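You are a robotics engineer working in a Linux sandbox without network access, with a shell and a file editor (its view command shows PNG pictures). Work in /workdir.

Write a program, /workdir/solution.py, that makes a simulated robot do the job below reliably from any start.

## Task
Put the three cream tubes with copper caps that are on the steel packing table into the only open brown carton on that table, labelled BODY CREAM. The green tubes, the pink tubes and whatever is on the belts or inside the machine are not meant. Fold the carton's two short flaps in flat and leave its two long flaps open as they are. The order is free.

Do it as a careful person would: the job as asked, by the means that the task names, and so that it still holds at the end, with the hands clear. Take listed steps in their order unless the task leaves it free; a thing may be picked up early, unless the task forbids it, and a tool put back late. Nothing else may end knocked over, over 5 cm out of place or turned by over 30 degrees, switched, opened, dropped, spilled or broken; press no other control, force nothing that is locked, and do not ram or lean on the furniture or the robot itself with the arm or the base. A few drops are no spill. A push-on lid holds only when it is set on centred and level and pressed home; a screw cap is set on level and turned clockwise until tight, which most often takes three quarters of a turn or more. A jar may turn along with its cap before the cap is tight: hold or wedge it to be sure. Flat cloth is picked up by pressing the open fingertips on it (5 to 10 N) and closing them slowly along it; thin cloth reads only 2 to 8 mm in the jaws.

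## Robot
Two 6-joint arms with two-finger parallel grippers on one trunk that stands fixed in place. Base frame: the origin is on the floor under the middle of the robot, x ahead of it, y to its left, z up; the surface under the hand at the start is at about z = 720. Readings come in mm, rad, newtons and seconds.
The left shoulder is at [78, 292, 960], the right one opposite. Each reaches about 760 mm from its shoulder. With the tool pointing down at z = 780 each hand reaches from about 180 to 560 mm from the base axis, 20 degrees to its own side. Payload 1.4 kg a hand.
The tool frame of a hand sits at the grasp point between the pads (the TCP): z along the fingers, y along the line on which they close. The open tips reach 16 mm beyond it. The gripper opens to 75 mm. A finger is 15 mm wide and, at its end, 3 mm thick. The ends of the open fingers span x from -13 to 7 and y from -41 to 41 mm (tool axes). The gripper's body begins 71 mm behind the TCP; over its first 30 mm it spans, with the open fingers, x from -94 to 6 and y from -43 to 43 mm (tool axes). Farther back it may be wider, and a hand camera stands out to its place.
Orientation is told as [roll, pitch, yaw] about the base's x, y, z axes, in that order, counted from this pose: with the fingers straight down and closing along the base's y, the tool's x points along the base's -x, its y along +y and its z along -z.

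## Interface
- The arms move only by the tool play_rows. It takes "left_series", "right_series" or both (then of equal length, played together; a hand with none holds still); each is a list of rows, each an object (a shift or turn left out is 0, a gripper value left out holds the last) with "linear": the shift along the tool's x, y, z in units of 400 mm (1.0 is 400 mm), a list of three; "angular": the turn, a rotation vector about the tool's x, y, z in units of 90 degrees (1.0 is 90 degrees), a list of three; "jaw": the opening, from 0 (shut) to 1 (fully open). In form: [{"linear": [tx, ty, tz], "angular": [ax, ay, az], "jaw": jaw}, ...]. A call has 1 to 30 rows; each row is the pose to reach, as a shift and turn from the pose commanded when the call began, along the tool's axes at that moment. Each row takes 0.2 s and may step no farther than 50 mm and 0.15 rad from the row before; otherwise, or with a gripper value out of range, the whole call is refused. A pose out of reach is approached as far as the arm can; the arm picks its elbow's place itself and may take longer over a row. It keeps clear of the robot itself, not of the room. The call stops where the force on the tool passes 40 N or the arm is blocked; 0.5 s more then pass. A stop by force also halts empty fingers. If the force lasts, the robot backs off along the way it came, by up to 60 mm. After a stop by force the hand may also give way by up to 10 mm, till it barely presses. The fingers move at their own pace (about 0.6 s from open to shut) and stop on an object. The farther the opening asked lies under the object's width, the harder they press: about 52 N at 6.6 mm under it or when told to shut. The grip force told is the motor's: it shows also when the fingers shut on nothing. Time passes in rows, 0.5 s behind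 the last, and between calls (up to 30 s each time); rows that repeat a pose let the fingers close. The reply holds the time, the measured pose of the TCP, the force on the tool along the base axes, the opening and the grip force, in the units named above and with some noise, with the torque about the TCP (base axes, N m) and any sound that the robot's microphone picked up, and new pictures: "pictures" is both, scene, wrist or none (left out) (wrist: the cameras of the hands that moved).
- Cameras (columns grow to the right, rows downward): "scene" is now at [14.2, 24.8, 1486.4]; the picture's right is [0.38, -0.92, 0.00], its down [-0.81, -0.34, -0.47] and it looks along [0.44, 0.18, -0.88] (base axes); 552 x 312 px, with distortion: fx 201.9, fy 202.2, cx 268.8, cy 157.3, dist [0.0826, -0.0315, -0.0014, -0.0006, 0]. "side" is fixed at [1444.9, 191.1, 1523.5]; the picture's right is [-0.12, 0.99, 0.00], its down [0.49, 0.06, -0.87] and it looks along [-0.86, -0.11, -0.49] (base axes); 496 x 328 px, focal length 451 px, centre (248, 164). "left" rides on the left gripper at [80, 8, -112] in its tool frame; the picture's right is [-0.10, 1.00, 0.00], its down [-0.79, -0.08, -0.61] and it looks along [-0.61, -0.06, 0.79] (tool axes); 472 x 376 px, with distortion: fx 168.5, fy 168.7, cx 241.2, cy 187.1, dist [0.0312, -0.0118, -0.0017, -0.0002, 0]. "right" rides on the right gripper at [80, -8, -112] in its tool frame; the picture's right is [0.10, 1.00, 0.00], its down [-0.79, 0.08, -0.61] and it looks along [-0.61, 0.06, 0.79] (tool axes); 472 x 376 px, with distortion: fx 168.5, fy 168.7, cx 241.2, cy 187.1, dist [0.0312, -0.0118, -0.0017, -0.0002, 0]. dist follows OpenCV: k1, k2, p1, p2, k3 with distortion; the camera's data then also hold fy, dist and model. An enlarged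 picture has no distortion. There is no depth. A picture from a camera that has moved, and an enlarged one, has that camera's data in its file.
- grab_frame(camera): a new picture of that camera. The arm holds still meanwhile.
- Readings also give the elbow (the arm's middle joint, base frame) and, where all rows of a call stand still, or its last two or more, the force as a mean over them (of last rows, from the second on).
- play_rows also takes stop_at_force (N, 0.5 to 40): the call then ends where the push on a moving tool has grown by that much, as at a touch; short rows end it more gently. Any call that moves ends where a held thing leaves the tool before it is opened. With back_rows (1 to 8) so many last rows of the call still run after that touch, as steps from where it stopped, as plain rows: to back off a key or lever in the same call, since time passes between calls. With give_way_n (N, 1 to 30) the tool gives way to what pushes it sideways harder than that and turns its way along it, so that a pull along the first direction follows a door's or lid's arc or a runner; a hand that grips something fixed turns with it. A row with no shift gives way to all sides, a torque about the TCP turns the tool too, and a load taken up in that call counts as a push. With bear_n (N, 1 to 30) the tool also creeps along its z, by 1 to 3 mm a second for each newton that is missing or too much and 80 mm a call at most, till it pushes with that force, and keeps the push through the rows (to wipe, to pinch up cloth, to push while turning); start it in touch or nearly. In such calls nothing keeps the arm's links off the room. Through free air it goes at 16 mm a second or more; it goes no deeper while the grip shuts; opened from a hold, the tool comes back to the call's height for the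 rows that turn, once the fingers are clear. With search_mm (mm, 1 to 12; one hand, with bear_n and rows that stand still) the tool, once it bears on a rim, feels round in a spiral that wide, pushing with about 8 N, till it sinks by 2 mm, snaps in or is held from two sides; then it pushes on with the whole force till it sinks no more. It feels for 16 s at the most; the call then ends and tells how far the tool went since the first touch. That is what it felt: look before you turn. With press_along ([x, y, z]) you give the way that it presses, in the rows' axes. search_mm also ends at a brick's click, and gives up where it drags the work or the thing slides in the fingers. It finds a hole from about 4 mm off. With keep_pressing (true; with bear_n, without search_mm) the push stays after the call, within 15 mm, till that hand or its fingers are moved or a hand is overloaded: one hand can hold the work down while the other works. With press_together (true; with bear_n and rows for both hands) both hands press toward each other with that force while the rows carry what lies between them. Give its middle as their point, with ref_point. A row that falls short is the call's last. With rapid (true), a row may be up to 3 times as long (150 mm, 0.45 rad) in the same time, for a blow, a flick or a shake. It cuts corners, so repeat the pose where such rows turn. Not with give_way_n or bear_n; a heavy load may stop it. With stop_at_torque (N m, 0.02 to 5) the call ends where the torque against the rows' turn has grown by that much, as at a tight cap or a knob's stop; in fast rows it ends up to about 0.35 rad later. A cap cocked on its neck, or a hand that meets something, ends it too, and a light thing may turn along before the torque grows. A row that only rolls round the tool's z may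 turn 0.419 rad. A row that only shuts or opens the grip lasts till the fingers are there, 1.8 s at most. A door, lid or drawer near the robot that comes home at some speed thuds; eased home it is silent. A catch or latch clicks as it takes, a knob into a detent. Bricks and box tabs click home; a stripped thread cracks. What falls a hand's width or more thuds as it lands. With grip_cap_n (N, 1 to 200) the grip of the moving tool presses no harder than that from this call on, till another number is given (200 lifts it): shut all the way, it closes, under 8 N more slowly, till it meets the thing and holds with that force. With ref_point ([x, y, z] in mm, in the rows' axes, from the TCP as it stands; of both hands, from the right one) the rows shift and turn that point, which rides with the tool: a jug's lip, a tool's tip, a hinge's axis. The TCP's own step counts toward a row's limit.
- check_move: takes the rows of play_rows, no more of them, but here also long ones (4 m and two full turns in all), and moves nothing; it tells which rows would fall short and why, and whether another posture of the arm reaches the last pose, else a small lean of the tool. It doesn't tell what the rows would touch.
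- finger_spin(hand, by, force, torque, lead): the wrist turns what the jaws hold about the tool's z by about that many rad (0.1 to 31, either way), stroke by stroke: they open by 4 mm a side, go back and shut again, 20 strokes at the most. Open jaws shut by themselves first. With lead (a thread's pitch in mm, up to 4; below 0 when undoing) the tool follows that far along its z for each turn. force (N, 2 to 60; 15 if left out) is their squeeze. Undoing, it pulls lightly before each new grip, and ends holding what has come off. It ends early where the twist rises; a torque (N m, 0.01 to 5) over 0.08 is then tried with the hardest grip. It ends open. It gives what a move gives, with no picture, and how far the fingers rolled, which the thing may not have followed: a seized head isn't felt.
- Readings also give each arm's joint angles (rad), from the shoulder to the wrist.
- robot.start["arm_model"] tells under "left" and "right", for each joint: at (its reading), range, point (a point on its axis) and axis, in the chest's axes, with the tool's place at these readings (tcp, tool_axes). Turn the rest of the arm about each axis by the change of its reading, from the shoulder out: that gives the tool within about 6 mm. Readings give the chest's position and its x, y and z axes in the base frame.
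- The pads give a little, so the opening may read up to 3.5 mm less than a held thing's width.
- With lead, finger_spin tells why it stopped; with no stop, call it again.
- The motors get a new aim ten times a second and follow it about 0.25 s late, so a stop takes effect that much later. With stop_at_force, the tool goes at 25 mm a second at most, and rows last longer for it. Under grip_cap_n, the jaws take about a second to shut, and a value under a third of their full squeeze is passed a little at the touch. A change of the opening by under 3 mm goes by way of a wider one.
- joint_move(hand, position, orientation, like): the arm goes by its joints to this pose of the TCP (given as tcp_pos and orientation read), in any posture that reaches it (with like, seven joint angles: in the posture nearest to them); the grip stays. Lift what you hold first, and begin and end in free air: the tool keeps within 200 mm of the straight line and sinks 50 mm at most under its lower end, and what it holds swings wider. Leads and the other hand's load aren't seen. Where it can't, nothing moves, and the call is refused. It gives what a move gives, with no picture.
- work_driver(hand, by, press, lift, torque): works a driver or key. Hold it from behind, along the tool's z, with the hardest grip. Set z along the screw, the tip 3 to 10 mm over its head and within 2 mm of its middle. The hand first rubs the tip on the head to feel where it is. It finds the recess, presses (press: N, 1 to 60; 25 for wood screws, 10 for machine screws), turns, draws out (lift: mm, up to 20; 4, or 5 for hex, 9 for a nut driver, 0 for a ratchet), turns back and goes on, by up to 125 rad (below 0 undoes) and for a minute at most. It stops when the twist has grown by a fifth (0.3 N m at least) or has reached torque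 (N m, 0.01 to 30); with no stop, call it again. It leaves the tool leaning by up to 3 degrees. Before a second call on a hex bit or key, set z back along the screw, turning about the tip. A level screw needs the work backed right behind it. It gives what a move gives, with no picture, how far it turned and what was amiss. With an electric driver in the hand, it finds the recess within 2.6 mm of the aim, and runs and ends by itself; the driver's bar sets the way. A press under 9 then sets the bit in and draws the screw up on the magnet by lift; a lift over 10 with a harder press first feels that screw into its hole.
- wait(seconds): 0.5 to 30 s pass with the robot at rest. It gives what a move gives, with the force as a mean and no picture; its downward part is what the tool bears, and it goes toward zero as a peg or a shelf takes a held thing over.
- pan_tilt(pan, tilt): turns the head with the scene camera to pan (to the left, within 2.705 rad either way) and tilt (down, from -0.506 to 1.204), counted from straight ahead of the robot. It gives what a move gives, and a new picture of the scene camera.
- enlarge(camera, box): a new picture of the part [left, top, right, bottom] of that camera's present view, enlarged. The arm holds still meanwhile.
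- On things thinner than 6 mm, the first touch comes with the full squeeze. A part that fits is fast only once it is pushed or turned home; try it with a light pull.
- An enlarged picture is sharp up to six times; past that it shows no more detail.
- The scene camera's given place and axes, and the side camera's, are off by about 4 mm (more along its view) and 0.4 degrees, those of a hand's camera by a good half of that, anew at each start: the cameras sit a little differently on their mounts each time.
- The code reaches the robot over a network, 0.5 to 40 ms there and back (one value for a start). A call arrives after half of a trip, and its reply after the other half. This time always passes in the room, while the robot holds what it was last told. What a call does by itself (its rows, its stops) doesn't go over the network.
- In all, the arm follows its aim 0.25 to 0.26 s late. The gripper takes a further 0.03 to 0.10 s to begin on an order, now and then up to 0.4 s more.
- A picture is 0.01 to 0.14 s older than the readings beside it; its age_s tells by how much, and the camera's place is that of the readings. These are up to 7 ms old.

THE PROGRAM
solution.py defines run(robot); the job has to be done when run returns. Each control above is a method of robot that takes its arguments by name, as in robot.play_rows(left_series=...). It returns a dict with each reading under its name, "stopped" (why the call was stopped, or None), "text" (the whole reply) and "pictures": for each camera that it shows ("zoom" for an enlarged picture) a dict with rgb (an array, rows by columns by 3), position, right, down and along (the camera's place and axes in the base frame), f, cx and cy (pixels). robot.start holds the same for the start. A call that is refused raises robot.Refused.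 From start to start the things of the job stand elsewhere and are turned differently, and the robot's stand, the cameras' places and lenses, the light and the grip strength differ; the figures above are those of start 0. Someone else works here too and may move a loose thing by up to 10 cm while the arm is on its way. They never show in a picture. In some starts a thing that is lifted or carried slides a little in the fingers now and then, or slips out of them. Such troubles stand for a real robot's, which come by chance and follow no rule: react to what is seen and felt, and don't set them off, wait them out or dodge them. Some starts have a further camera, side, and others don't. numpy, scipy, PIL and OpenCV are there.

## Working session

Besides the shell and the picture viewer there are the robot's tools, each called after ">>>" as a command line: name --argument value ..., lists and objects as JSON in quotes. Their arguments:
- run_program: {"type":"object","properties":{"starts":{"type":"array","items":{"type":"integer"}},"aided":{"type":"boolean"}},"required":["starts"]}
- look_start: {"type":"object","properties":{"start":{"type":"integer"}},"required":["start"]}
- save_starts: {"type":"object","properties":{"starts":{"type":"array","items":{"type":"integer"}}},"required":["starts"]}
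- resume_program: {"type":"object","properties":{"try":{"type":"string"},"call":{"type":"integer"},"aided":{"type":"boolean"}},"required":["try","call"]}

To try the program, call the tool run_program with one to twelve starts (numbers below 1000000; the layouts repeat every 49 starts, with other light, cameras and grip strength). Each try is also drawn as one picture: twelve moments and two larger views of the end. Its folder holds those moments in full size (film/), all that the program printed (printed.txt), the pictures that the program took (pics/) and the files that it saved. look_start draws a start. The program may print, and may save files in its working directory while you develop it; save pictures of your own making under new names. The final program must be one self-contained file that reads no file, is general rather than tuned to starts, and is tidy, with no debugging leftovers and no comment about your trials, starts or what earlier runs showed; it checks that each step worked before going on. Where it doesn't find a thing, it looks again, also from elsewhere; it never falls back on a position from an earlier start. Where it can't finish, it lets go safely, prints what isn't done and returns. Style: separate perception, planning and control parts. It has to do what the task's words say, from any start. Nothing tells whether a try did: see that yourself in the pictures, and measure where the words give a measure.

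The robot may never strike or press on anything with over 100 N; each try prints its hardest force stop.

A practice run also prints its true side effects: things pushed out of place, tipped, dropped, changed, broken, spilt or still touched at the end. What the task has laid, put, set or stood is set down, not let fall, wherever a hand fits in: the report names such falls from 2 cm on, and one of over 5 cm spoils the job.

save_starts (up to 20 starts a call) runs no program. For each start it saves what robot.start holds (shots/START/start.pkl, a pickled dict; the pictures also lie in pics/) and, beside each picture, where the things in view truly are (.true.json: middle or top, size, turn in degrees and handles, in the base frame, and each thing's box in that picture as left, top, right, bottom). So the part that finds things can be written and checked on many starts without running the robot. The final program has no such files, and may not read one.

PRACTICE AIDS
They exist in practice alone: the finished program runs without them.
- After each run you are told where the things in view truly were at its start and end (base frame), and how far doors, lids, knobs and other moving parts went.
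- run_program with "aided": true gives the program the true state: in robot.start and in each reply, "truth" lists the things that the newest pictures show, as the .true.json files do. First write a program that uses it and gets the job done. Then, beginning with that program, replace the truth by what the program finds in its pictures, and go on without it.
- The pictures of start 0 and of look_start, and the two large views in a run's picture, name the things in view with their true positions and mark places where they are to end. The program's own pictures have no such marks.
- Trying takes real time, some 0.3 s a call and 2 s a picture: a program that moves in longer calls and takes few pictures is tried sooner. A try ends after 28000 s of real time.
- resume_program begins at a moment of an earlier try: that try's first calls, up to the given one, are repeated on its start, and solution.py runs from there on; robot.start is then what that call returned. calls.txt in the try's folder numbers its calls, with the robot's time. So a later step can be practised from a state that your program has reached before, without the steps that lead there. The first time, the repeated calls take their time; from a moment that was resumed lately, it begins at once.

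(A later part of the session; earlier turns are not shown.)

```bash
cd /workdir && cat src/20_perception.py
```

```text
# ======================================================================================
# Perception: finding the carton and the tubes, and fitting their outlines to pictures
# ======================================================================================

CREAM, COPPER, BROWN = range(3)


def ramp(value, low, high):
    return np.clip((value - low) / (high - low), 0.0, 1.0)


def sample(image, pixels):
    """Reads an image between its pixels; 0 outside of it."""
    grid = np.clip(pixels, -9, 9999).astype(np.float32).reshape(-1, pixels.shape[-2], 2)
    return cv2.remap(image, grid, None, cv2.INTER_LINEAR).reshape(pixels.shape[:-1] + image.shape[2:])


class View:
    """A picture with its camera. A hand's camera is given with the tool's reading and the bias of it."""

    def __init__(self, picture, tool=None, bias=np.zeros(6)):
        left, _, right = np.linalg.svd(np.column_stack([picture["right"], picture["down"], picture["along"]]))
        camera = Pose(picture["position"], left @ right)
        self.carrier, self.bias = camera if tool is None else tool, bias
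        self.mount = self.carrier.inverse() @ camera
        self.focal = np.array([picture["f"], picture.get("fy", picture["f"])])
        self.centre, self.distortion = np.array([picture["cx"], picture["cy"]]), picture.get("dist", np.zeros(5))
        self._read_colours(np.asarray(picture["rgb"], np.float32))
        self.clear = np.ones(self.stuff.shape[:2], np.float32)

    @staticmethod
    def _tint(rgb, grey):
        """How much warmer each pixel is than steel of its brightness, with the washing out of highlights undone.

        The steel's own colour is fitted as a cast of the camera plus one of the light, which fades toward white."""
        level, warmth = rgb.mean(-1), rgb[..., 0] - rgb[..., 2]
        room = np.maximum(1 - level / max(1.03 * np.percentile(level, 99.8), 235.0), 0.03)
        casts = np.dstack([level, -250 * room * np.log(room)])
        known, seen, weight = casts[grey][::7], warmth[grey][::7], 1.0
        for _ in range(12):
            weighted = known * np.reshape(weight, (-1, 1))
            cast = np.linalg.solve(weighted.T @ known + 30 * len(known) ** 0.5 * np.eye(2) + np.eye(2), weighted.T @ seen)
            weight = 1 / (1 + ((seen - known @ cast) / 2) ** 2)
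        return (warmth - casts @ cast) / (3 * casts[..., 1] + 30)

    def _read_colours(self, rgb):
        """Balances the white on the steel, then rates each pixel as cream, copper and cardboard."""
        rgb = cv2.GaussianBlur(rgb, (0, 0), 0.7)
        shares = rgb / (rgb.sum(-1, keepdims=True) + 1e-3)
        grey = (rgb.min(-1) > 50) & (np.abs(shares[..., 0] - shares[..., 2]) < 0.06)
        tint = self._tint(rgb, grey)
        if grey.mean() > 0.08:
            rgb = rgb / (3 * np.median(shares[grey], axis=0))
        total = rgb.sum(-1) + 30
        warm, red = (rgb[..., 0] - rgb[..., 2]) / total, (rgb[..., 0] - rgb[..., 1]) / total
        self.brightness, self.warmth = total / 3, (rgb[..., 0] - rgb[..., 2] + 6) / (total - 20)
        self.stuff = np.dstack([ramp(tint, 0.022, 0.048) * ramp(warm, 0.2, 0.14) * ramp(total, 160, 280),
                                ramp(red, 0.14, 0.2) * ramp(warm - red, 0.0, 0.03),
                                ramp(warm, 0.1, 0.17)]).astype(np.float32)
        self.contrast = np.dstack([np.log(total + 30), 0.3 * np.arcsinh(tint / 0.07) * ramp(total, 60, 200),
                                   2.5 * red]).astype(np.float32)

    def camera(self, shift=0.0):
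        return self.carrier.moved(self.bias + shift) @ self.mount

    def project(self, points, shift=0.0):
        local = self.camera(shift).inward(points)
        ahead = local[..., :2] / np.maximum(local[..., 2:], 1.0)
        (k1, k2, p1, p2, k3), (x, y) = self.distortion, np.moveaxis(np.clip(ahead, -2, 2), -1, 0)
        r2 = np.minimum(x * x + y * y, 3.3)
        skew = np.stack([2 * p1 * x * y + p2 * (r2 + 2 * x * x), 2 * p2 * x * y + p1 * (r2 + 2 * y * y)], axis=-1)
        return self.centre + self.focal * (ahead * (1 + r2 * (k1 + r2 * (k2 + r2 * k3)))[..., None] + skew)

    def _silhouette(self, points, margin):
        mask = np.zeros(self.clear.shape, np.uint8)
        hull = cv2.convexHull(np.clip(self.project(points), -3000, 3000).round().astype(np.int32))
        cv2.fillConvexPoly(mask, hull, 1)
        return cv2.polylines(mask, [hull], True, 1, 2 * margin) > 0

    def hide_hand(self, opening):
        """Marks the dark pixels about where the camera's own hand must be as blocking the view."""
        tool = self.carrier.moved(self.bias)
        zone = np.any([self._silhouette(tool.outward(part), 6) for part in Hand.parts(opening)], axis=0)
        dark = self.brightness < np.where(self.stuff[..., BROWN] < 0.5, 110, 45)
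        self.clear[cv2.dilate((zone & dark).astype(np.uint8), np.ones((3, 3))) > 0] = 0

    def hide_held(self, hold):
        self.clear[self._silhouette((self.carrier.moved(self.bias) @ hold).outward(Tube.surface()), 4)] = 0

    def box_around(self, points, margin=1.15):
        pixels = self.project(points)
        middle, half = (pixels.max(0) + pixels.min(0)) / 2, margin * np.ptp(pixels, axis=0) / 2
        box = np.clip([middle - half, middle + half], 0, np.array(self.clear.shape[::-1]) - 1)
        return [int(round(value)) for value in box.ravel()]


@dataclass
class Outline:
    """Points on the visible edges of a model. locate gives their pixels for rows of parameters."""

    locate: object
    inward: np.ndarray
    stuff: np.ndarray

    def evidence(self, view, pixels, reach):
        """How well each place across each edge looks like that edge, and whether it is in view."""
        across = np.arange(-reach - 3, reach + 4)[:, None] * self.inward[:, None]
        along = np.arange(-2, 3)[:, None, None, None] * (self.inward[:, None, ::-1] * [1, -1])
        places = pixels[:, None] + across + along
        contrast, clear = sample(view.contrast, places).mean(0), sample(view.clear, places).min(0)
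        stuffs = sample(view.stuff, places).mean(0)
        stuff = stuffs[np.arange(len(pixels)), :, self.stuff]
        step = np.linalg.norm(contrast[:, 2:] - contrast[:, :-2], axis=-1)
        ridge = step[:, 2:-2] / np.maximum(np.maximum(step[:, :-4], step[:, 4:]), step[:, 2:-2] + 1e-6)
        edge = ramp(step[:, 2:-2], 0.03, 0.16) * ridge ** 2 * (0.75 + 0.25 * ramp(step[:, 2:-2], 0.1, 0.6))
        paler = ramp(contrast[:, 6:, 0] - contrast[:, :-6, 0], 0.04, 0.16) * (1 - stuffs[:, 6:, BROWN])
        own = np.maximum(stuff[:, 6:], 0.7 * paler * (self.stuff == CREAM)[:, None])
        own_ground = np.where(self.stuff == BROWN, 0.25, 0.65)[:, None] * stuff[:, :-6]
        seen = np.minimum(clear[:, 1:-5], clear[:, 5:-1]) > 0.99
        return edge * (0.2 + 0.8 * own) * (1 - own_ground), seen


@dataclass
class Fit:
    """Fitted parameters, their standard errors, and the share of the visible outline that the picture bears out."""

    x: np.ndarray
    error: np.ndarray
    support: float
    count: int


def fit_outline(view, trace, spread, reach):
    """Finds the parameters, expected within spread of 0, whose outline lies on the picture's edges.

    Many random starts slide down ever sharper blurs of the edge evidence; the best one is polished."""
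    spread = np.asarray(spread, float)
    eye, x, random = np.eye(len(spread)), np.zeros(len(spread)), np.random.default_rng(0)
    for reach, starts in ((reach, 160), (max(reach // 3, 5), 40), (4, 1), (3, 1)):
        outline = trace(x * spread)
        if len(outline.stuff) < 8:
            return Fit(x * spread, spread, 0.0, 0)
        pixels = outline.locate((x + 0.01 * np.vstack([0 * x, eye])) * spread)
        slope = dot(pixels[1:] - pixels[0], outline.inward).T / 0.01
        evidence, seen = outline.evidence(view, pixels[0], reach)
        offsets, index = np.arange(-reach, reach + 1), np.arange(len(slope))
        scatter = random.normal(size=(starts, len(x))) * np.linspace(0, 1.4, starts)[:, None]
        wide = np.sqrt(np.mean((scatter @ slope.T) ** 2, axis=1, keepdims=True))
        tries = x + scatter * np.minimum(1, 0.6 * reach / (wide + 1e-6))

        def lookup(table):
            at = np.clip((tries - x) @ slope.T + reach, 0, 2 * reach - 1e-6)
            low = at.astype(int)
            return table[index, low] + (at - low) * (table[index, low + 1] - table[index, low])

        for blur in np.repeat(np.geomspace(max(reach / 6, 1.2), 1.0, 5), 3):
            kernel = np.exp(-0.5 * ((offsets[:, None] - offsets) / blur) ** 2)
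            mass = (evidence * seen) @ kernel + 1e-9
            target = lookup((evidence * seen * offsets) @ kernel / mass) + slope @ x
            weight = lookup(mass ** 2 / (mass ** 2 + 0.5)) / (1.5 + blur) ** 2
            normal = np.swapaxes(slope * weight[..., None], 1, 2) @ slope + eye
            tries = np.linalg.solve(normal, ((weight * target) @ slope)[..., None])[..., 0]
        match = lookup(np.where(seen, np.minimum(mass / 1.3, 1), 0.3))
        best = np.argmax(match.sum(1) - 0.5 * np.sum(tries ** 2, axis=1))
        visible = lookup(seen.astype(float))[best] > 0.5
        x = tries[best]
    error = np.sqrt(np.diag(np.linalg.inv(normal[best]))) * spread
    return Fit(x * spread, error, match[best, visible].sum() / max(visible.sum(), 1), visible.sum())


# ---- the carton

class CartonModel:
    """The carton as eight plates: four flaps, and four walls that hang from the same hinges."""

    HALF_WIDTH = np.r_[Carton.HALF_FLAP, Carton.HINGE_OUT[::-1]]
    LENGTH = np.r_[[Carton.FLAP] * 4, Carton.HINGE_UP]

    @staticmethod
    def plates(x, y, heading, flaps):
        """The frames of the plates, along a new last axis."""
        carton = Carton(x, y, heading)
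        return Pose.stack([carton.flap_frame(side, flaps[..., side]) for side in range(4)]
                          + [carton.flap_frame(side, np.pi) for side in range(4)], axis=np.ndim(x))

    @classmethod
    def of(cls, carton):
        return cls.plates(carton.x, carton.y, carton.heading, carton.flaps)

    @classmethod
    def border(cls):
        """Points round the plates: their plate, their place in its frame, and the way into it."""
        rows = []
        for plate, (half, length) in enumerate(zip(cls.HALF_WIDTH, cls.LENGTH)):
            ends = ((length, -1, 11), (0, 1, 9)) if plate < 4 else ((length, -1, 5),)
            rows += [(plate, 0, y, z, 0, 0, way) for z, way, n in ends for y in np.linspace(6 - half, half - 6, n)]
            rows += [(plate, 0, way * half, z, 0, -way, 0) for way in (-1, 1)
                     for z in np.linspace(8, length - 6, 6 if plate < 4 else 3)]
        rows = np.array(rows)
        return rows[:, 0].astype(int), rows[:, 1:4], rows[:, 4:]

    @classmethod
    def hidden(cls, plates, eye, points):
        """Whether a plate stands between the eye and each point."""
        start, end = plates.inward(eye[None]), plates.inward(points)
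        share = start[..., 0] / (start[..., 0] - end[..., 0] + 1e-9)
        hit = start + share[..., None] * (end - start)
        return np.any((share > 0) & ((1 - share) * np.linalg.norm(points - eye, axis=-1) > 9)
                      & (np.abs(hit[..., 1]) < cls.HALF_WIDTH[:, None] + 2)
                      & (np.abs(2 * hit[..., 2] - cls.LENGTH[:, None]) < cls.LENGTH[:, None] + 4), axis=0)

    @classmethod
    def outline(cls, view, carton, x, only=range(8)):
        """x changes the hand's bias (6), the carton's place and heading (3) and its flaps (4)."""
        def plates(x):
            return cls.plates(carton.x + x[..., 6], carton.y + x[..., 7], carton.heading + x[..., 8],
                              carton.flaps + x[..., 9:])

        plate, local, inward = cls.border()
        frames, camera = plates(x), view.camera(x[:6])
        local[:, 0] = Carton.BOARD / 2 * np.sign(frames.inward(camera.p[None])[plate, 0, 0])
        points = frames[plate].outward(np.stack([local, local + inward, local + np.cross([1, 0, 0], inward)], axis=1))
        pixels = view.project(points, x[:6])
        normal = unit(pixels[:, 2] - pixels[:, 0])[:, ::-1] * [1, -1]
        normal *= np.sign(dot(normal, pixels[:, 1] - pixels[:, 0]))[:, None]
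        keep = (~cls.hidden(frames, camera.p, points[:, 0]) & np.isin(plate, only)
                & (camera.inward(points[:, 0])[:, 2] > 25)
                & np.all(np.abs(pixels[:, 0] - view.centre) < np.array(view.clear.shape[::-1]) * 0.7, axis=1))

        def locate(x):
            return view.project(plates(x)[:, plate[keep]].outward(local[keep, None])[..., 0, :], x[:, :6])

        return Outline(locate, normal[keep], np.full(keep.sum(), BROWN))


def flap_evidence(view, carton, side, x):
    """How well each visible point round one flap lies on an edge."""
    outline = CartonModel.outline(view, carton, x, only=[side])
    if len(outline.stuff) == 0:
        return np.zeros(0)
    evidence, seen = outline.evidence(view, outline.locate(x[None])[0], 2)
    return evidence.max(1)[seen[:, 2]]


def fit_carton(view, carton, bias_spread, pose_spread, flap_spread, reach, swept=()):
    """The carton as the picture shows it, and the fit, whose first six parameters correct the hand's bias.

    Those of the swept flaps that are not where they were expected are sought over their hinge's whole range."""
    spread = np.r_[bias_spread, pose_spread, pose_spread, pose_spread / LEVER, np.broadcast_to(flap_spread, 4)]
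    fit = fit_outline(view, lambda x: CartonModel.outline(view, carton, x), spread, reach)
    found = Carton(*(np.array([carton.x, carton.y, carton.heading]) + fit.x[6:9]), carton.flaps + fit.x[9:])
    bias, expected = np.r_[fit.x[:6], np.zeros(7)], carton
    for side in swept if fit.support > 0.35 else ():
        present = flap_evidence(view, found, side, bias)
        if len(present) > 8 and present.mean() < 0.68:
            angles = np.radians(np.arange(-111, 171, 3))
            scores = [np.sum(flap_evidence(view, found.with_flap(side, angle), side, bias) - 0.45) for angle in angles]
            if max(scores) > np.sum(present - 0.45) + 3:
                carton = carton.with_flap(side, angles[np.argmax(scores)])
    if carton is not expected:
        return fit_carton(view, carton, bias_spread, pose_spread, flap_spread, reach)
    return found, fit


def carton_candidates(view, like, count=6):
    """Places at which the open carton's flaps would lie on cardboard and be edged by something else."""
    x, y = np.meshgrid(np.arange(230, 760, 10.0), np.arange(-420, 480, 10.0))
    brown = cv2.GaussianBlur(view.stuff[..., BROWN], (0, 0), 1.5)
    edges = sum(np.linalg.norm(cv2.Sobel(view.contrast, -1, *way), axis=-1) for way in ((1, 0), (0, 1)))
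    edges = cv2.GaussianBlur(ramp(edges, 0.3, 1.0), (0, 0), 2.0)
    middles = vector(x, y, TABLE_Z).reshape(-1, 3)
    ring = vector([60, -60, 0, 0], [0, 0, 60, -60], Carton.HEIGHT)
    middles = middles[sample(brown, view.project(middles[:, None] + ring)).mean(1) > 0.6]
    plate, local, inward = CartonModel.border()
    found = []
    for heading in like.heading + np.arange(-15, 15) * np.pi / 30 if len(middles) else ():
        frames = CartonModel.plates(0.0, 0.0, heading, like.flaps)[plate[plate < 4]]

        def read(image, inset):
            points = frames.outward((local + inset * inward)[plate < 4, None])[:, 0] - TABLE_Z * UP
            return sample(image, view.project(middles[:, None] + points)).mean(1)

        score = read(brown, 8) - 0.6 * read(brown, -10) + 1.5 * read(edges, 0)
        found += [(score[i], *middles[i, :2], heading) for i in np.argsort(-score)[:count]]
    chosen = []
    for _, *pose in sorted(found, reverse=True):
        if all(np.hypot(pose[0] - other.x, pose[1] - other.y) > 25 or abs(wrap(2 * (pose[2] - other.heading))) > 0.45
               for other in chosen):
            chosen.append(Carton(*pose, like.flaps))
    return chosen[:count]


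def carton_filling(view, carton):
    """The share of the carton's floor, as far as it is in view, that tubes cover."""
    x, y = np.meshgrid(*(np.arange(4 - half, half, 4.0) for half in Carton.HALF_INSIDE))
    points = carton.pose.outward(vector(x, y, Carton.FLOOR + 15).reshape(-1, 3))
    pixels = view.project(points)
    shown = ~CartonModel.hidden(CartonModel.of(carton), view.camera().p, points) & (sample(view.clear, pixels) > 0.99)
    return np.sum(sample(view.warmth, pixels)[shown] < 0.2) / max(shown.sum(), 1)


# ---- the tubes

class TubeModel:
    """The tube as two convex parts, whose silhouettes give its outline."""

    COSINE, SINE = np.cos(np.arange(24) * np.pi / 12), np.sin(np.arange(24) * np.pi / 12)
    BODY = np.vstack([vector(-84.0, 28 * COSINE, 0.8 * SINE), vector(60.0, 18.4 * COSINE, 18.4 * SINE)])
    CAP = np.vstack([vector(63.0, 16.7 * COSINE, 16.7 * SINE), vector(84.3, 16.5 * COSINE, 16.5 * SINE)])

    @classmethod
    def outline(cls, view, pose_of, x, carton=None):
        """x begins with the change of the hand's bias; pose_of gives the tube's pose for rows of such parameters."""
        pose = pose_of(x[None])[0]
        eye = pose.inward(view.camera(x[:6]).p[None])[0]
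        cap_in_front = eye[0] > Tube.SHOULDER
        corners = [view.project(pose.outward(part), x[:6]).astype(np.float32) for part in (cls.BODY, cls.CAP)]
        points, normals, stuff = [], [], []
        for kind, part, count in ((CREAM, cls.BODY, 56), (COPPER, cls.CAP, 28)):
            ring = cv2.convexHull(corners[kind], returnPoints=False)[:, 0]
            ring = np.r_[ring, ring[0]]
            sides = np.diff(corners[kind][ring], axis=0)
            run = np.r_[0, np.cumsum(np.linalg.norm(sides, axis=1))]
            at = np.interp((np.arange(count) + 0.5) / count * run[-1], run, np.arange(len(ring)))
            low, share = at.astype(int), (at % 1)[:, None]
            pixels = corners[kind][ring[low]] + share * sides[low]
            other = cv2.convexHull(corners[1 - kind])
            inside = np.array([cv2.pointPolygonTest(other, pixel.tolist(), True) for pixel in pixels])
            keep = inside < -2.5 if (kind == CREAM) == cap_in_front else np.abs(inside) > (2.5 if kind == CREAM else -1)
            points.append((part[ring[low]] + share * (part[ring[low + 1]] - part[ring[low]]))[keep])
            normals.append(unit(sides[low])[keep, ::-1] * [-1, 1])
            stuff += [kind] * keep.sum()
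        points, normals, stuff = np.vstack(points), np.vstack(normals), np.array(stuff, int)
        if carton:
            shown = ~CartonModel.hidden(CartonModel.of(carton), view.camera(x[:6]).p, pose.outward(points))
            points, normals, stuff = points[shown], normals[shown], stuff[shown]
        return Outline(lambda x: view.project(pose_of(x).outward(points), x[:, :6]), normals, stuff)


def fit_lying_tube(view, tube, carton, bias_spread, pose_spread, reach):
    """A tube on the table as the picture shows it, and the fit."""
    def pose_of(x):
        return Tube.lying(tube.p[0] + x[:, 6], tube.p[1] + x[:, 7], tube.heading() + x[:, 8])

    spread = np.r_[bias_spread, pose_spread, pose_spread, pose_spread / LEVER]
    fit = fit_outline(view, lambda x: TubeModel.outline(view, pose_of, x, carton), spread, reach)
    return pose_of(fit.x[None])[0], fit


def fit_held_tube(view, hold):
    """The tube's pose in the tool frame, found near the given one; it swivels between the fingertips."""
    grip = Pose(Grasp.PAD, np.eye(3))

    def hold_of(x):
        return grip.moved(x[:, 6:]) @ (grip.inverse() @ hold)

    def pose_of(x):
        return view.carrier.moved(view.bias) @ hold_of(x)

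    spread = np.r_[np.zeros(6), 7, 2.5, 5, 12, 12, 8]
    fit = fit_outline(view, lambda x: TubeModel.outline(view, pose_of, x), spread, 30)
    return hold_of(fit.x[None])[0], fit


def tube_candidates(view, carton, cell=5.0):
    """Tubes on the table, found by sliding a cream and copper footprint over the picture seen from above."""
    x, y = np.meshgrid(np.arange(120, 860, cell), np.arange(-700, 700, cell), indexing="ij")
    ground = vector(x, y, TABLE_Z + 18)
    pixels = view.project(ground)
    seen = sample(view.clear, pixels) > 0.99
    if carton:
        covered = CartonModel.hidden(CartonModel.of(carton), view.camera().p, ground.reshape(-1, 3)).reshape(seen.shape)
        seen &= ~covered & ~carton.holds(ground, 6)
    stuff = sample(cv2.GaussianBlur(view.stuff, (0, 0), 1.0), pixels)
    cream, copper = (2 * stuff[..., CREAM] - 1) * seen, stuff[..., COPPER] * seen
    coloured, glow = np.minimum(stuff.sum(-1), 1) * seen, sample(view.contrast, pixels)[..., 0]
    patch = vector(*np.meshgrid(*[np.arange(-21, 22) * cell] * 2, indexing="ij"), 0)

    def mean(image, mask):
        return cv2.filter2D(image.astype(np.float32), -1, mask / mask.sum(), borderType=cv2.BORDER_CONSTANT)

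    headings, scores = np.arange(36) * np.pi / 18, []
    for heading in headings:
        along, across, _ = np.moveaxis(patch @ about("z", heading), -1, 0)
        outside = np.maximum(np.abs(across) - Tube.section(along)[0], np.abs(along) - Tube.HALF_LENGTH)
        body, cap, around = (outside < -2) & (along < 58), (outside < -2) & (along > 63), (outside > 5) & (outside < 14)
        inner, outer = (mean(glow * seen, mask) / (mean(seen, mask) + 1e-3) for mask in (body, around))
        paler = np.clip((inner - outer) / 0.25, -1, 1) * mean(seen, body) * (mean(seen, around) > 0.2)
        capped = np.minimum(6 * mean(copper, cap), 2 * mean(seen, cap)) - mean(seen, cap)
        scores.append(0.6 * mean(cream, body) + 0.4 * paler + 0.35 * capped - 0.6 * mean(coloured, around))
    best, score, tubes = np.argmax(scores, axis=0), np.max(scores, axis=0), []
    while score.max() > 0.58 and len(tubes) < 8:
        at = np.unravel_index(np.argmax(score), score.shape)
        tubes.append(Tube.lying(x[at], y[at], headings[best[at]]))
        score[Tube.distance(tubes[-1], ground) < 12] = 0
    return tubes


def find_tubes(view, carton, wanted):
    """The cream tubes with copper caps that lie on the table at wanted places, the surest first."""
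    fits = [fit_lying_tube(view, tube, carton, np.zeros(6), 9.0, 12)
            for tube in tube_candidates(view, carton) if wanted(tube.p)]
    return distinct([tube for tube, fit in fits if fit.support > 0.65 and fit.count > 24])


def distinct(tubes):
    return [tube for i, tube in enumerate(tubes) if all(Tube.distance(other, tube.p[None]) > 5 for other in tubes[:i])]


def find_carton(view, like):
    """The open carton, wherever it stands; like gives its flaps and a heading within a quarter turn."""
    fits = [fit_carton(view, carton, np.zeros(6), 7.0, 0.06, 10) for carton in carton_candidates(view, like)]
    carton, fit = max(fits, key=lambda pair: pair[1].support * np.sqrt(pair[1].count), default=(None, None))
    return carton if fit and fit.support > 0.5 else None


class Head:
    """The head camera, which overlooks the table while the arms are parked."""

    TILT = 1.0
    AREAS = ((-540.0, 560.0), (-700.0, 60.0), (-60.0, 700.0))

    def __init__(self, robot):
        self.robot, self.pan, self.overview = robot, None, None

    def _zoom(self, points, margin):
        reply = self.robot.enlarge(camera="scene", box=self.overview.box_around(points, margin))
        return View(reply["pictures"]["zoom"])

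    def table_view(self, area):
        """Turns toward a strip of the table and enlarges it."""
        pan = 0.6 * np.arctan2(np.mean(area), 450)
        if pan != self.pan:
            self.pan, self.overview = pan, View(self.robot.pan_tilt(pan=pan, tilt=self.TILT)["pictures"]["scene"])
        return self._zoom(vector([260, 260, 800], [*area, np.mean(area)], [TABLE_Z, TABLE_Z, TABLE_Z + 100]), 1.0)

    def _measure_carton(self, guess):
        reach = vector([-150, 150, 0, 0], [0, 0, -130, 130], 170.0)
        view = self._zoom(guess.pose.outward(np.vstack([reach, reach * [0.7, 0.7, 0]])), 1.15)
        carton, fit = fit_carton(view, guess, np.zeros(6), 6.0, 0.07, 16, swept=range(4))
        return carton if fit.support > 0.7 else None

    def locate_carton(self, view, known):
        """Measures the carton in a close view: where it last stood, else where the table view shows it."""
        carton = known and self._measure_carton(known)
        if not carton:
            guess = find_carton(view, known or Carton(0.0, 0.0, 0.0))
            carton = guess and self._measure_carton(guess)
        return carton
```

```bash
cd /workdir && cat src/30_planning.py
```

```text
# ======================================================================================
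# Planning: reach, clearance and the paths for picking, placing and folding
# ======================================================================================

class Kinematics:
    """Closed-form kinematics of one arm: a yaw, three parallel pitch joints and a two-axis wrist."""

    STRETCH_MARGIN, JOINT_MARGIN = 10.0, 0.07

    def __init__(self, model, chest):
        used = [i for i, (low, high) in enumerate(model["range"]) if high > low]
        point, axis = np.array(model["point"])[used] + chest, unit(np.array(model["axis"])[used])
        self.low, self.high = np.array(model["range"])[used].T
        tool = Pose(np.array(model["tcp"]) + chest, np.array(model["tool_axes"]).T)
        wrist = point[5] + axis[5] * dot(point[4] - point[5], axis[5])
        self.wrist = tool.inward(wrist[None])[0]
        self.base = vector(point[0, 0], point[0, 1], point[1, 2])
        out = unit((wrist - self.base) * [1, 1, 0])
        side = np.cross(UP, out)
        chain = np.vstack([point[1:4], wrist]) - self.base
        self.shoulder = chain[0] @ out
        self.upper, self.fore, self.link = np.hypot(np.diff(chain @ out), np.diff(chain[:, 2]))
        knuckle = np.cross(tool.R[:, 2], side)
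        self.sign = np.sign(dot(axis, np.array([UP, -side, -side, -side, knuckle, tool.R[:, 2]])))
        self.zero = np.array(model["at"])[used] - self.sign * self._solve(tool)[0]

    def covers(self, point):
        return np.linalg.norm((point - self.base)[:2]) < 740

    def _solve(self, tool):
        wrist = tool.p + tool.R @ self.wrist - self.base
        azimuth = np.arctan2(wrist[..., 1], wrist[..., 0])
        out = vector(np.cos(azimuth), np.sin(azimuth), 0)
        side, along = np.cross(UP, out), tool.R[..., 2]
        link = np.arctan2(dot(along, out), -along[..., 2]) - np.pi / 2
        r = dot(wrist, out) - self.shoulder - self.link * np.cos(link)
        z = wrist[..., 2] - self.link * np.sin(link)
        span = np.hypot(r, z)
        bend = np.arccos(np.clip((span ** 2 - self.upper ** 2 - self.fore ** 2) / (2 * self.upper * self.fore), -1, 1))
        upper = np.arctan2(z, r) + np.arctan2(self.fore * np.sin(bend), self.upper + self.fore * np.cos(bend))
        knuckle = unit(np.cross(along, side))
        roll = np.arctan2(dot(tool.R[..., 1], knuckle), -dot(tool.R[..., 0], knuckle))
        swing = np.arcsin(np.clip(dot(along, side), -1, 1))
        return np.stack([azimuth, upper, -bend, link - upper + bend, swing, roll], axis=-1), span, knuckle

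    def joints(self, tool):
        middle = (self.low + self.high) / 2
        return middle + wrap(self.zero + self.sign * self._solve(tool)[0] - middle)

    def tool(self, joints):
        azimuth, upper, bend, link, swing, roll = np.moveaxis((joints - self.zero) * self.sign, -1, 0)
        pitch = np.cumsum([upper, bend, link], axis=0)
        lengths = np.array([self.upper, self.fore, self.link])
        r, z = self.shoulder + np.tensordot(lengths, np.cos(pitch), 1), np.tensordot(lengths, np.sin(pitch), 1)
        R = about("z", azimuth) @ about("y", -pitch[2] - np.pi / 2) @ about("x", swing) @ TOOL_DOWN @ about("z", roll)
        return Pose(self.base + vector(r * np.cos(azimuth), r * np.sin(azimuth), z) - R @ self.wrist, R)

    def shortfall(self, tool):
        """By how much (mm) each pose overstretches the arm or passes a joint's end."""
        joints, room = self.joints(tool), self.JOINT_MARGIN
        stretch = self._solve(tool)[1] - (self.upper + self.fore - self.STRETCH_MARGIN)
        ends = 2 * LEVER * np.maximum(self.low + room - joints, joints - self.high + room)
        return excess(np.concatenate([stretch[..., None], ends], axis=-1))

    def knuckle_points(self, tool):
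        """The motor that stands out from the wrist, away from the shoulder."""
        knuckle, along = self._solve(tool)[2], tool.R[..., 2]
        end, across = tool.p + tool.R @ self.wrist + 75 * knuckle, np.cross(knuckle, along)
        return np.stack([end + 30 * along, end + 21 * (along + across), end + 21 * (along - across)], axis=-2)


@dataclass
class Scene:
    """What is known of the table: the carton and the tubes that are still out."""

    carton: Carton
    loose: list


@dataclass
class Grasp:
    """A way to take a tube: where along it, with the camera toward its cap or flipped, and how tilted."""

    flipped: bool
    place: float
    pitch: float
    tilt: float

    PAD = np.array([-2.0, 0.0, 4.0])  # where the tube's axis passes between the fingers
    OPENING, RELEASE = 60.0, 53.0

    def tool(self, tube):
        R = (about("z", tube.heading()) @ about("x", self.tilt) @ about("y", self.pitch)
             @ about("z", np.pi * self.flipped) @ np.diag([1.0, -1.0, -1.0]))
        return Pose(tube.p + np.multiply.outer(self.place, tube.R[:, 0]) - R @ self.PAD, R)


@dataclass(frozen=True)
class Slot:
    """A place in the carton: so far beside its middle and so far above its floor."""

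    lane: float
    lift: float


SLOTS = (Slot(-34.0, 0.0), Slot(34.0, 0.0), Slot(0.0, 16.0))  # the last tube lies in the groove of the first two


@dataclass
class Transfer:
    """A plan for one tube: the grasp, the slot, and the end of the carton that the cap will face."""

    cost: float
    tube: Pose
    grasp: Grasp
    slot: Slot
    cap_end: int


@dataclass
class Swing:
    """A plan to push one flap: the hand's orientation at some of its angles, and the place along its edge."""

    cost: float
    side: int
    way: int
    angles: np.ndarray
    orientations: np.ndarray
    offset: float


class Planner:
    """Plans for one arm. Poses are true ones; bias tells how far they lie from the arm's readings."""

    SAFE_Z = 915.0  # above flaps and everything else that stands on the table
    ENTRY_HEIGHT, HOVER_HEIGHT = 125.0, 195.0
    DECK_FRONT, DECK_TOP, FOOT_RADIUS = 174.0, 886.0, 90.0
    BACK_OFF = (0.0, 38.0, 95.0)
    TUBE_SURFACE = Tube.surface()

    def __init__(self, kinematics, bias, scene):
        self.kinematics, self.bias, self.scene, self.carton = kinematics, bias, scene, scene.carton

    # ---- terms that all plans share

    def _reach(self, tool):
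        return 3 * self.kinematics.shortfall(tool.moved(-self.bias))

    def _hand(self, tool, opening):
        return np.concatenate([tool.outward(Hand.outline(opening)), self.kinematics.knuckle_points(tool)], axis=-2)

    def _crowding(self, points, gap, sides=range(4)):
        """How far the points come within gap of the carton, or too near the robot's deck and the arm's foot."""
        deck = np.minimum(self.DECK_FRONT - points[..., 0], self.DECK_TOP - points[..., 2])
        foot = self.FOOT_RADIUS - np.linalg.norm((points - self.kinematics.base)[..., :2], axis=-1)
        return flat(4 * excess(np.maximum(deck, foot)),
                    *(excess(gap - self.carton.side_distance(side, points)) for side in sides if self.carton))

    def _other_tubes(self, points, gap, tube=None):
        others = [other for other in self.scene.loose if tube is None or np.linalg.norm(other.p - tube.p) > 20]
        return flat(points[..., :0], *(excess(gap - Tube.distance(other, points)) for other in others))

    # ---- travel

    def route(self, start, goal, opening, hold=None):
        """Poses from start to goal that keep above the things on the table."""
        ends = Pose.stack([start, goal]).moved(-self.bias)
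        first, last = self.kinematics.joints(ends)
        share = np.array([0.03, 0.25, 0.5, 0.75, 0.97])[:, None]
        guess = self.kinematics.tool(first + share * (last - first)).moved(self.bias)

        def outline(tool):
            hand = self._hand(tool, opening)
            return hand if hold is None else np.concatenate([hand, (tool @ hold).outward(self.TUBE_SURFACE)], -2)

        guess = guess.shifted(np.outer(excess(self.SAFE_Z - outline(guess)[..., 2].min(-1)), UP))

        def residuals(x):
            keys = guess.moved(x.reshape(len(x), -1, 6))
            chain = Pose.stack([start] + [keys[:, i] for i in range(len(guess))] + [goal], axis=1)
            between = chain[:, :-1].toward(chain[:, 1:], 0.5)
            return flat(self._reach(keys), self._reach(between), 0.05 * x,
                        0.4 * self._crowding(outline(keys), 22), 0.4 * self._crowding(outline(between), 18),
                        0.5 * excess(self.SAFE_Z - 45 - outline(keys[:, 1:-1])[..., 2].min(-1)))

        keys = guess.moved(minimise(residuals, np.zeros(6 * len(guess)), 15)[0].reshape(-1, 6))
        return [keys[i] for i in range(len(keys))] + [goal]

    def lookout(self, point):
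        """A pose in free air from which the hand's camera sees a point on the table clear of the fingers."""
        way = point - self.kinematics.base
        guess = Pose(vector(point[0], point[1], self.SAFE_Z + 60), about("z", np.arctan2(way[1], way[0])) @ TOOL_DOWN)

        def residuals(x):
            tool = guess.moved(x)
            sight = tool.inward(point[None])[:, 0] - Hand.CAMERA
            return flat(self._reach(tool), excess(self.SAFE_Z - self._hand(tool, Hand.FULL_OPENING)[..., 2]), 0.1 * x,
                        0.5 * (sight[:, :2] - np.outer(sight[:, 2], [-0.25, 0.0])))

        return guess.moved(minimise(residuals, np.zeros(6))[0])

    # ---- picking

    def _approach_guess(self, tool):
        """The grasp and the two poses before it, from which the camera looks at the tube."""
        back = unit(UP - tool.R[..., 2])
        return Pose.stack([tool.shifted(distance * back) for distance in self.BACK_OFF], axis=tool.p.ndim - 1)

    def _grasp_terms(self, tube, flipped, x):
        tool = Grasp(flipped, x[:, 0], x[:, 1] / LEVER, x[:, 2] / LEVER).tool(tube)
        approach = self._approach_guess(tool)[:, :2]
        hand = self._hand(approach, Grasp.OPENING)
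        return tool, flat(self._reach(approach), self._crowding(hand, 14), self._other_tubes(hand, 4, tube),
                          0.5 * excess(TABLE_Z - 2 - hand[..., 2]), 0.08 * (x[:, 0] - 30), excess(x[:, 0] - 42),
                          excess(-15 - x[:, 0]), 0.05 * x[:, 1], 0.08 * x[:, 2], excess(np.abs(x[:, 2]) - 50))

    def approach(self, tube, grasp):
        """Tool poses for the far look, the near look and the grasp."""
        guess = self._approach_guess(grasp.tool(tube))

        def poses(x):
            return guess.moved(np.concatenate([np.zeros((len(x), 6)), x], axis=1).reshape(len(x), 3, 6))

        def residuals(x):
            keys = poses(x)[:, 1:]
            hand = self._hand(keys, Grasp.OPENING)
            lifted = (keys @ (guess[0].inverse() @ tube)).outward(self.TUBE_SURFACE)
            return flat(self._reach(keys), self._crowding(hand, 18), 0.5 * self._crowding(lifted, 12),
                        x * np.repeat([0.6, 0.2, 0.15, 0.1], 3))

        keys = poses(minimise(residuals, np.zeros(12), 15)[0][None])[0]
        return keys[2], keys[1], keys[0]

    # ---- placing

    def _descent_guess(self, slot, cap_end, heights):
        rest = self.carton.pose @ Tube.lying(0.0, slot.lane, np.pi * cap_end, Carton.FLOOR)
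        return rest.shifted(np.outer([slot.lift, *heights], UP))

    def _descent_terms(self, guess, hold, x):
        """Terms for the tube's poses from its place on the carton's floor upward."""
        x = x.reshape(len(x), -1, 6)
        keys = guess.moved(x)
        chain = Pose.stack([keys[:, 0]] + [pose for i in range(1, len(guess)) for pose in (
            keys[:, i - 1].toward(keys[:, i], 1 / 3), keys[:, i - 1].toward(keys[:, i], 2 / 3), keys[:, i])], axis=1)
        tool = chain @ hold.inverse()
        hand, tube = self._hand(tool, Grasp.RELEASE), chain.outward(self.TUBE_SURFACE)
        gap = np.interp(tube[..., 2], [Carton.RIM_Z, Carton.RIM_Z + 40], [7, 16])
        drop, sideways = x[:, 0, 2], x[:, 0, :3] @ self.carton.pose.R[:, 1]
        return flat(self._reach(tool), 0.8 * self._crowding(hand, 9), 0.6 * self._crowding(tube, gap),
                    excess(Carton.FLOOR_Z - tube[:, 0, :, 2]), excess(Carton.FLOOR_Z - hand[:, 0, :, 2]),
                    0.25 * drop, 0.6 * excess(drop - 10), 0.5 * x[:, 1:, 2], 0.09 * sideways,
                    0.03 * x[:, :, 3:], 0.04 * np.diff(x, axis=1))

    def _transfer(self, tube, slot, flipped, cap_end, pitch):
        """Chooses the grasp together with the way into the carton that it leaves."""
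        guess = self._descent_guess(slot, cap_end, [self.ENTRY_HEIGHT])

        def residuals(x):
            tool, terms = self._grasp_terms(tube, flipped, x[:, :3])
            hold = Pose.stack([tool.inverse() @ tube], axis=1)
            return flat(terms, self._descent_terms(guess, hold, x[:, 3:]))

        x, cost = minimise(residuals, np.r_[5.0 if flipped else 35.0, LEVER * pitch, np.zeros(13)])
        return Transfer(cost, tube, Grasp(flipped, x[0], x[1] / LEVER, x[2] / LEVER), slot, cap_end)

    def transfer(self, tube, slot):
        """The cheapest way found to bring a tube into a slot."""
        plans = [self._transfer(tube, slot, flipped, cap_end, 0.0) for flipped in (False, True) for cap_end in (0, 1)]
        plans.sort(key=lambda plan: plan.cost)
        if plans[0].cost > 25:
            plans += [self._transfer(tube, slot, plan.grasp.flipped, plan.cap_end, pitch)
                      for plan in plans[:2] for pitch in (-0.35, 0.35)]
        return min(plans, key=lambda plan: plan.cost)

    def descent(self, hold, slot, cap_end):
        """Cost and tool poses for a held tube: above the flaps, just above the rim, and set down."""
        guess = self._descent_guess(slot, cap_end, [self.ENTRY_HEIGHT, self.HOVER_HEIGHT])
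        x, cost = minimise(lambda x: self._descent_terms(guess, hold, x), np.zeros(18), 60)
        tool = guess.moved(x.reshape(3, 6)) @ hold.inverse()
        return cost, tool[2], tool[1], tool[0]

    def set_down(self, hold, origin):
        """Tool poses high over and on a free spot of the table, near where the held tube came from."""
        def poses(x):
            tube = Tube.lying(origin.p[0] + x[:, 0], origin.p[1] + x[:, 1], origin.heading() + x[:, 2] / LEVER)
            return Pose.stack([tube.shifted(height * UP) for height in (100.0, 0.0)], axis=1)

        def residuals(x):
            tool = poses(x) @ hold.inverse()
            points = np.concatenate([self._hand(tool, Grasp.RELEASE), poses(x).outward(self.TUBE_SURFACE)], axis=-2)
            return flat(self._reach(tool), self._crowding(points, 25), self._other_tubes(points, 25), 0.2 * x)

        tool = poses(minimise(residuals, np.zeros(3))[0][None])[0] @ hold.inverse()
        return tool[0], tool[1]

    # ---- flaps

    FINGER_EDGES = np.array([[0, 0.2, -1], [0, -0.2, -1], [-0.95, 0.2, -1], [-0.95, -0.2, -1]])
    FINGERTIP = np.array([[x, y, 16.0] for x in (-4, 8) for y in (-3, 3)])

    def flap_contact(self, side, way, angle, R, offset):
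        """The tool pose in which the shut fingers push a flap that stands at this angle.

        way is +1 to fold it in and -1 to open it. The fingertip lies on the flap's face where it can; else
        the finger's flank lies across the free edge. Also returns the angle by which the tip then stands
        off the face, and the direction that leads out of the contact."""
        frame = self.carton.flap_frame(side, angle)
        face, hinge, edge = way * frame.R[..., 0], frame.R[..., 1], frame.R[..., 2]
        flanks = self.FINGER_EDGES @ np.swapaxes(R, -1, -2)
        stand_off = excess(np.arctan2(-dot(flanks, face[..., None, :]), dot(flanks, edge[..., None, :])).max(-1))
        sine, cosine = np.sin(stand_off)[..., None], np.cos(stand_off)[..., None]
        overlap = 16 + 12 * sine ** 2
        touch = (frame.p + np.asarray(offset)[..., None] * hinge + (Carton.FLAP - overlap * cosine) * edge
                 + (Carton.BOARD / 2 + overlap * sine) * face)
        normal = cosine * face + sine * edge
        corners = (self.FINGERTIP - Hand.TIP) @ np.swapaxes(R, -1, -2)
        middle = touch - dot(corners, normal[..., None, :]).min(-1)[..., None] * normal
        return Pose(middle - R @ Hand.TIP, R), stand_off, normal

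    @staticmethod
    def _lead_in(contact, normal):
        """The poses before a first contact: fingers drawn back, then beside the flap."""
        beside = contact.shifted(14 * normal)
        return beside.shifted(-40 * contact.R[..., 2]), beside

    def swing(self, side, target):
        """The cheapest way found to push a flap to the target angle."""
        now = self.carton.flaps[side]
        way = 1 if target > now else -1
        angles = np.linspace(now, target, int(abs(target - now) / np.radians(25)) + 2)
        frames = self.carton.flap_frame(side, angles)
        others = [other for other in range(4) if other != side]
        to_edge = frames.p[0] + Carton.FLAP * frames.R[0, :, 2] - self.kinematics.base
        azimuth, lean = np.arctan2(to_edge[1], to_edge[0]), np.interp(np.hypot(*to_edge[:2]), [400, 660], [0.1, 0.7])

        def orientations(guess, x):
            return rotation(x[:, 1:].reshape(len(x), -1, 3) / LEVER) @ guess

        def residuals(guess, x):
            tool, stand_off, normal = self.flap_contact(side, way, angles, orientations(guess, x), x[:, :1])
            poses = Pose.stack([*self._lead_in(tool[:, 0], normal[:, 0]), *(tool[:, i] for i in range(len(angles))),
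                                tool[:, -1].shifted(30 * normal[:, -1])], axis=1)
            hand = self._hand(poses, 0.0)
            far = np.linalg.norm(hand - poses.p[..., None, :], axis=-1) > 40
            on_flap = np.abs(frames.inward(hand[:, 2:-1]) - [0, 0, Carton.FLAP / 2])
            plate = np.linalg.norm(excess(on_flap - [0, Carton.HALF_FLAP[side], Carton.FLAP / 2]), axis=-1)
            wall = self.carton.side_distance(side, hand, np.pi)
            turns = x[:, 1:].reshape(len(x), -1, 3)
            return flat(0.6 * self._reach(poses), 0.6 * self._crowding(hand, 18, others), self._other_tubes(hand, 15),
                        0.6 * excess(12 - plate) * far[:, 2:-1], 0.6 * excess(12 - wall), 3 * stand_off,
                        15 * excess(stand_off - np.radians(45)), 0.05 * x[:, 0], excess(np.abs(x[:, 0]) - 38),
                        0.1 * np.diff(turns, axis=1), 0.01 * turns, 5 * tool.R[:, -1, :2, 2])

        best = None
        for roll in (-1.4, 0.0, 1.4):
            guess = about("z", azimuth) @ about("y", -lean) @ about("z", roll) @ TOOL_DOWN
            x, cost = minimise(lambda x: residuals(guess, x), np.zeros(1 + 3 * len(angles)))
            if best is None or cost < best.cost:
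                best = Swing(cost, side, way, angles, orientations(guess, x[None])[0], x[0])
        return best

    def swing_contact(self, swing, angle):
        """The tool pose of a planned swing at any flap angle, and the direction out of the contact."""
        index = np.interp(swing.way * angle, swing.way * swing.angles, np.arange(len(swing.angles)))
        low = min(int(index), len(swing.angles) - 2)
        turn = turn_of(swing.orientations[low + 1] @ swing.orientations[low].T)
        R = rotation((index - low) * turn) @ swing.orientations[low]
        tool, _, normal = self.flap_contact(swing.side, swing.way, angle, R, swing.offset)
        return tool, normal

    def swing_path(self, swing, first, last):
        angles = np.linspace(first, last, int(abs(last - first) / 0.14) + 2)
        return [self.swing_contact(swing, angle)[0] for angle in angles]

    def swing_lead_in(self, swing):
        return self._lead_in(*self.swing_contact(swing, self.carton.flaps[swing.side]))


def plan_packing(arms, scene, slots):
    """The cost of packing the loose tubes into the free slots, and the arm and transfer to begin with."""
    tubes = scene.loose[:len(slots)]
    table = {(i, slot): min(((arm.planner(scene).transfer(tube, slot), arm) for arm in arms
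                             if arm.kinematics.covers(tube.p)), key=lambda pair: pair[0].cost)
             for i, tube in enumerate(tubes) for slot in slots}
    lowest = sorted(slot.lift for slot in slots)[:len(tubes)]
    choices = [[table[pair] for pair in enumerate(order)] for order in permutations(slots, len(tubes))
               if sorted(slot.lift for slot in order) == lowest]
    best = min(choices, key=lambda choice: sum(plan.cost for plan, _ in choice))
    transfer, arm = min(best, key=lambda pair: (pair[0].slot.lift, -pair[0].cost))
    return sum(plan.cost for plan, _ in best), arm, transfer


def plan_swing(arms, scene, side, target):
    return min(((arm.planner(scene).swing(side, target), arm) for arm in arms), key=lambda pair: pair[0].cost)
```

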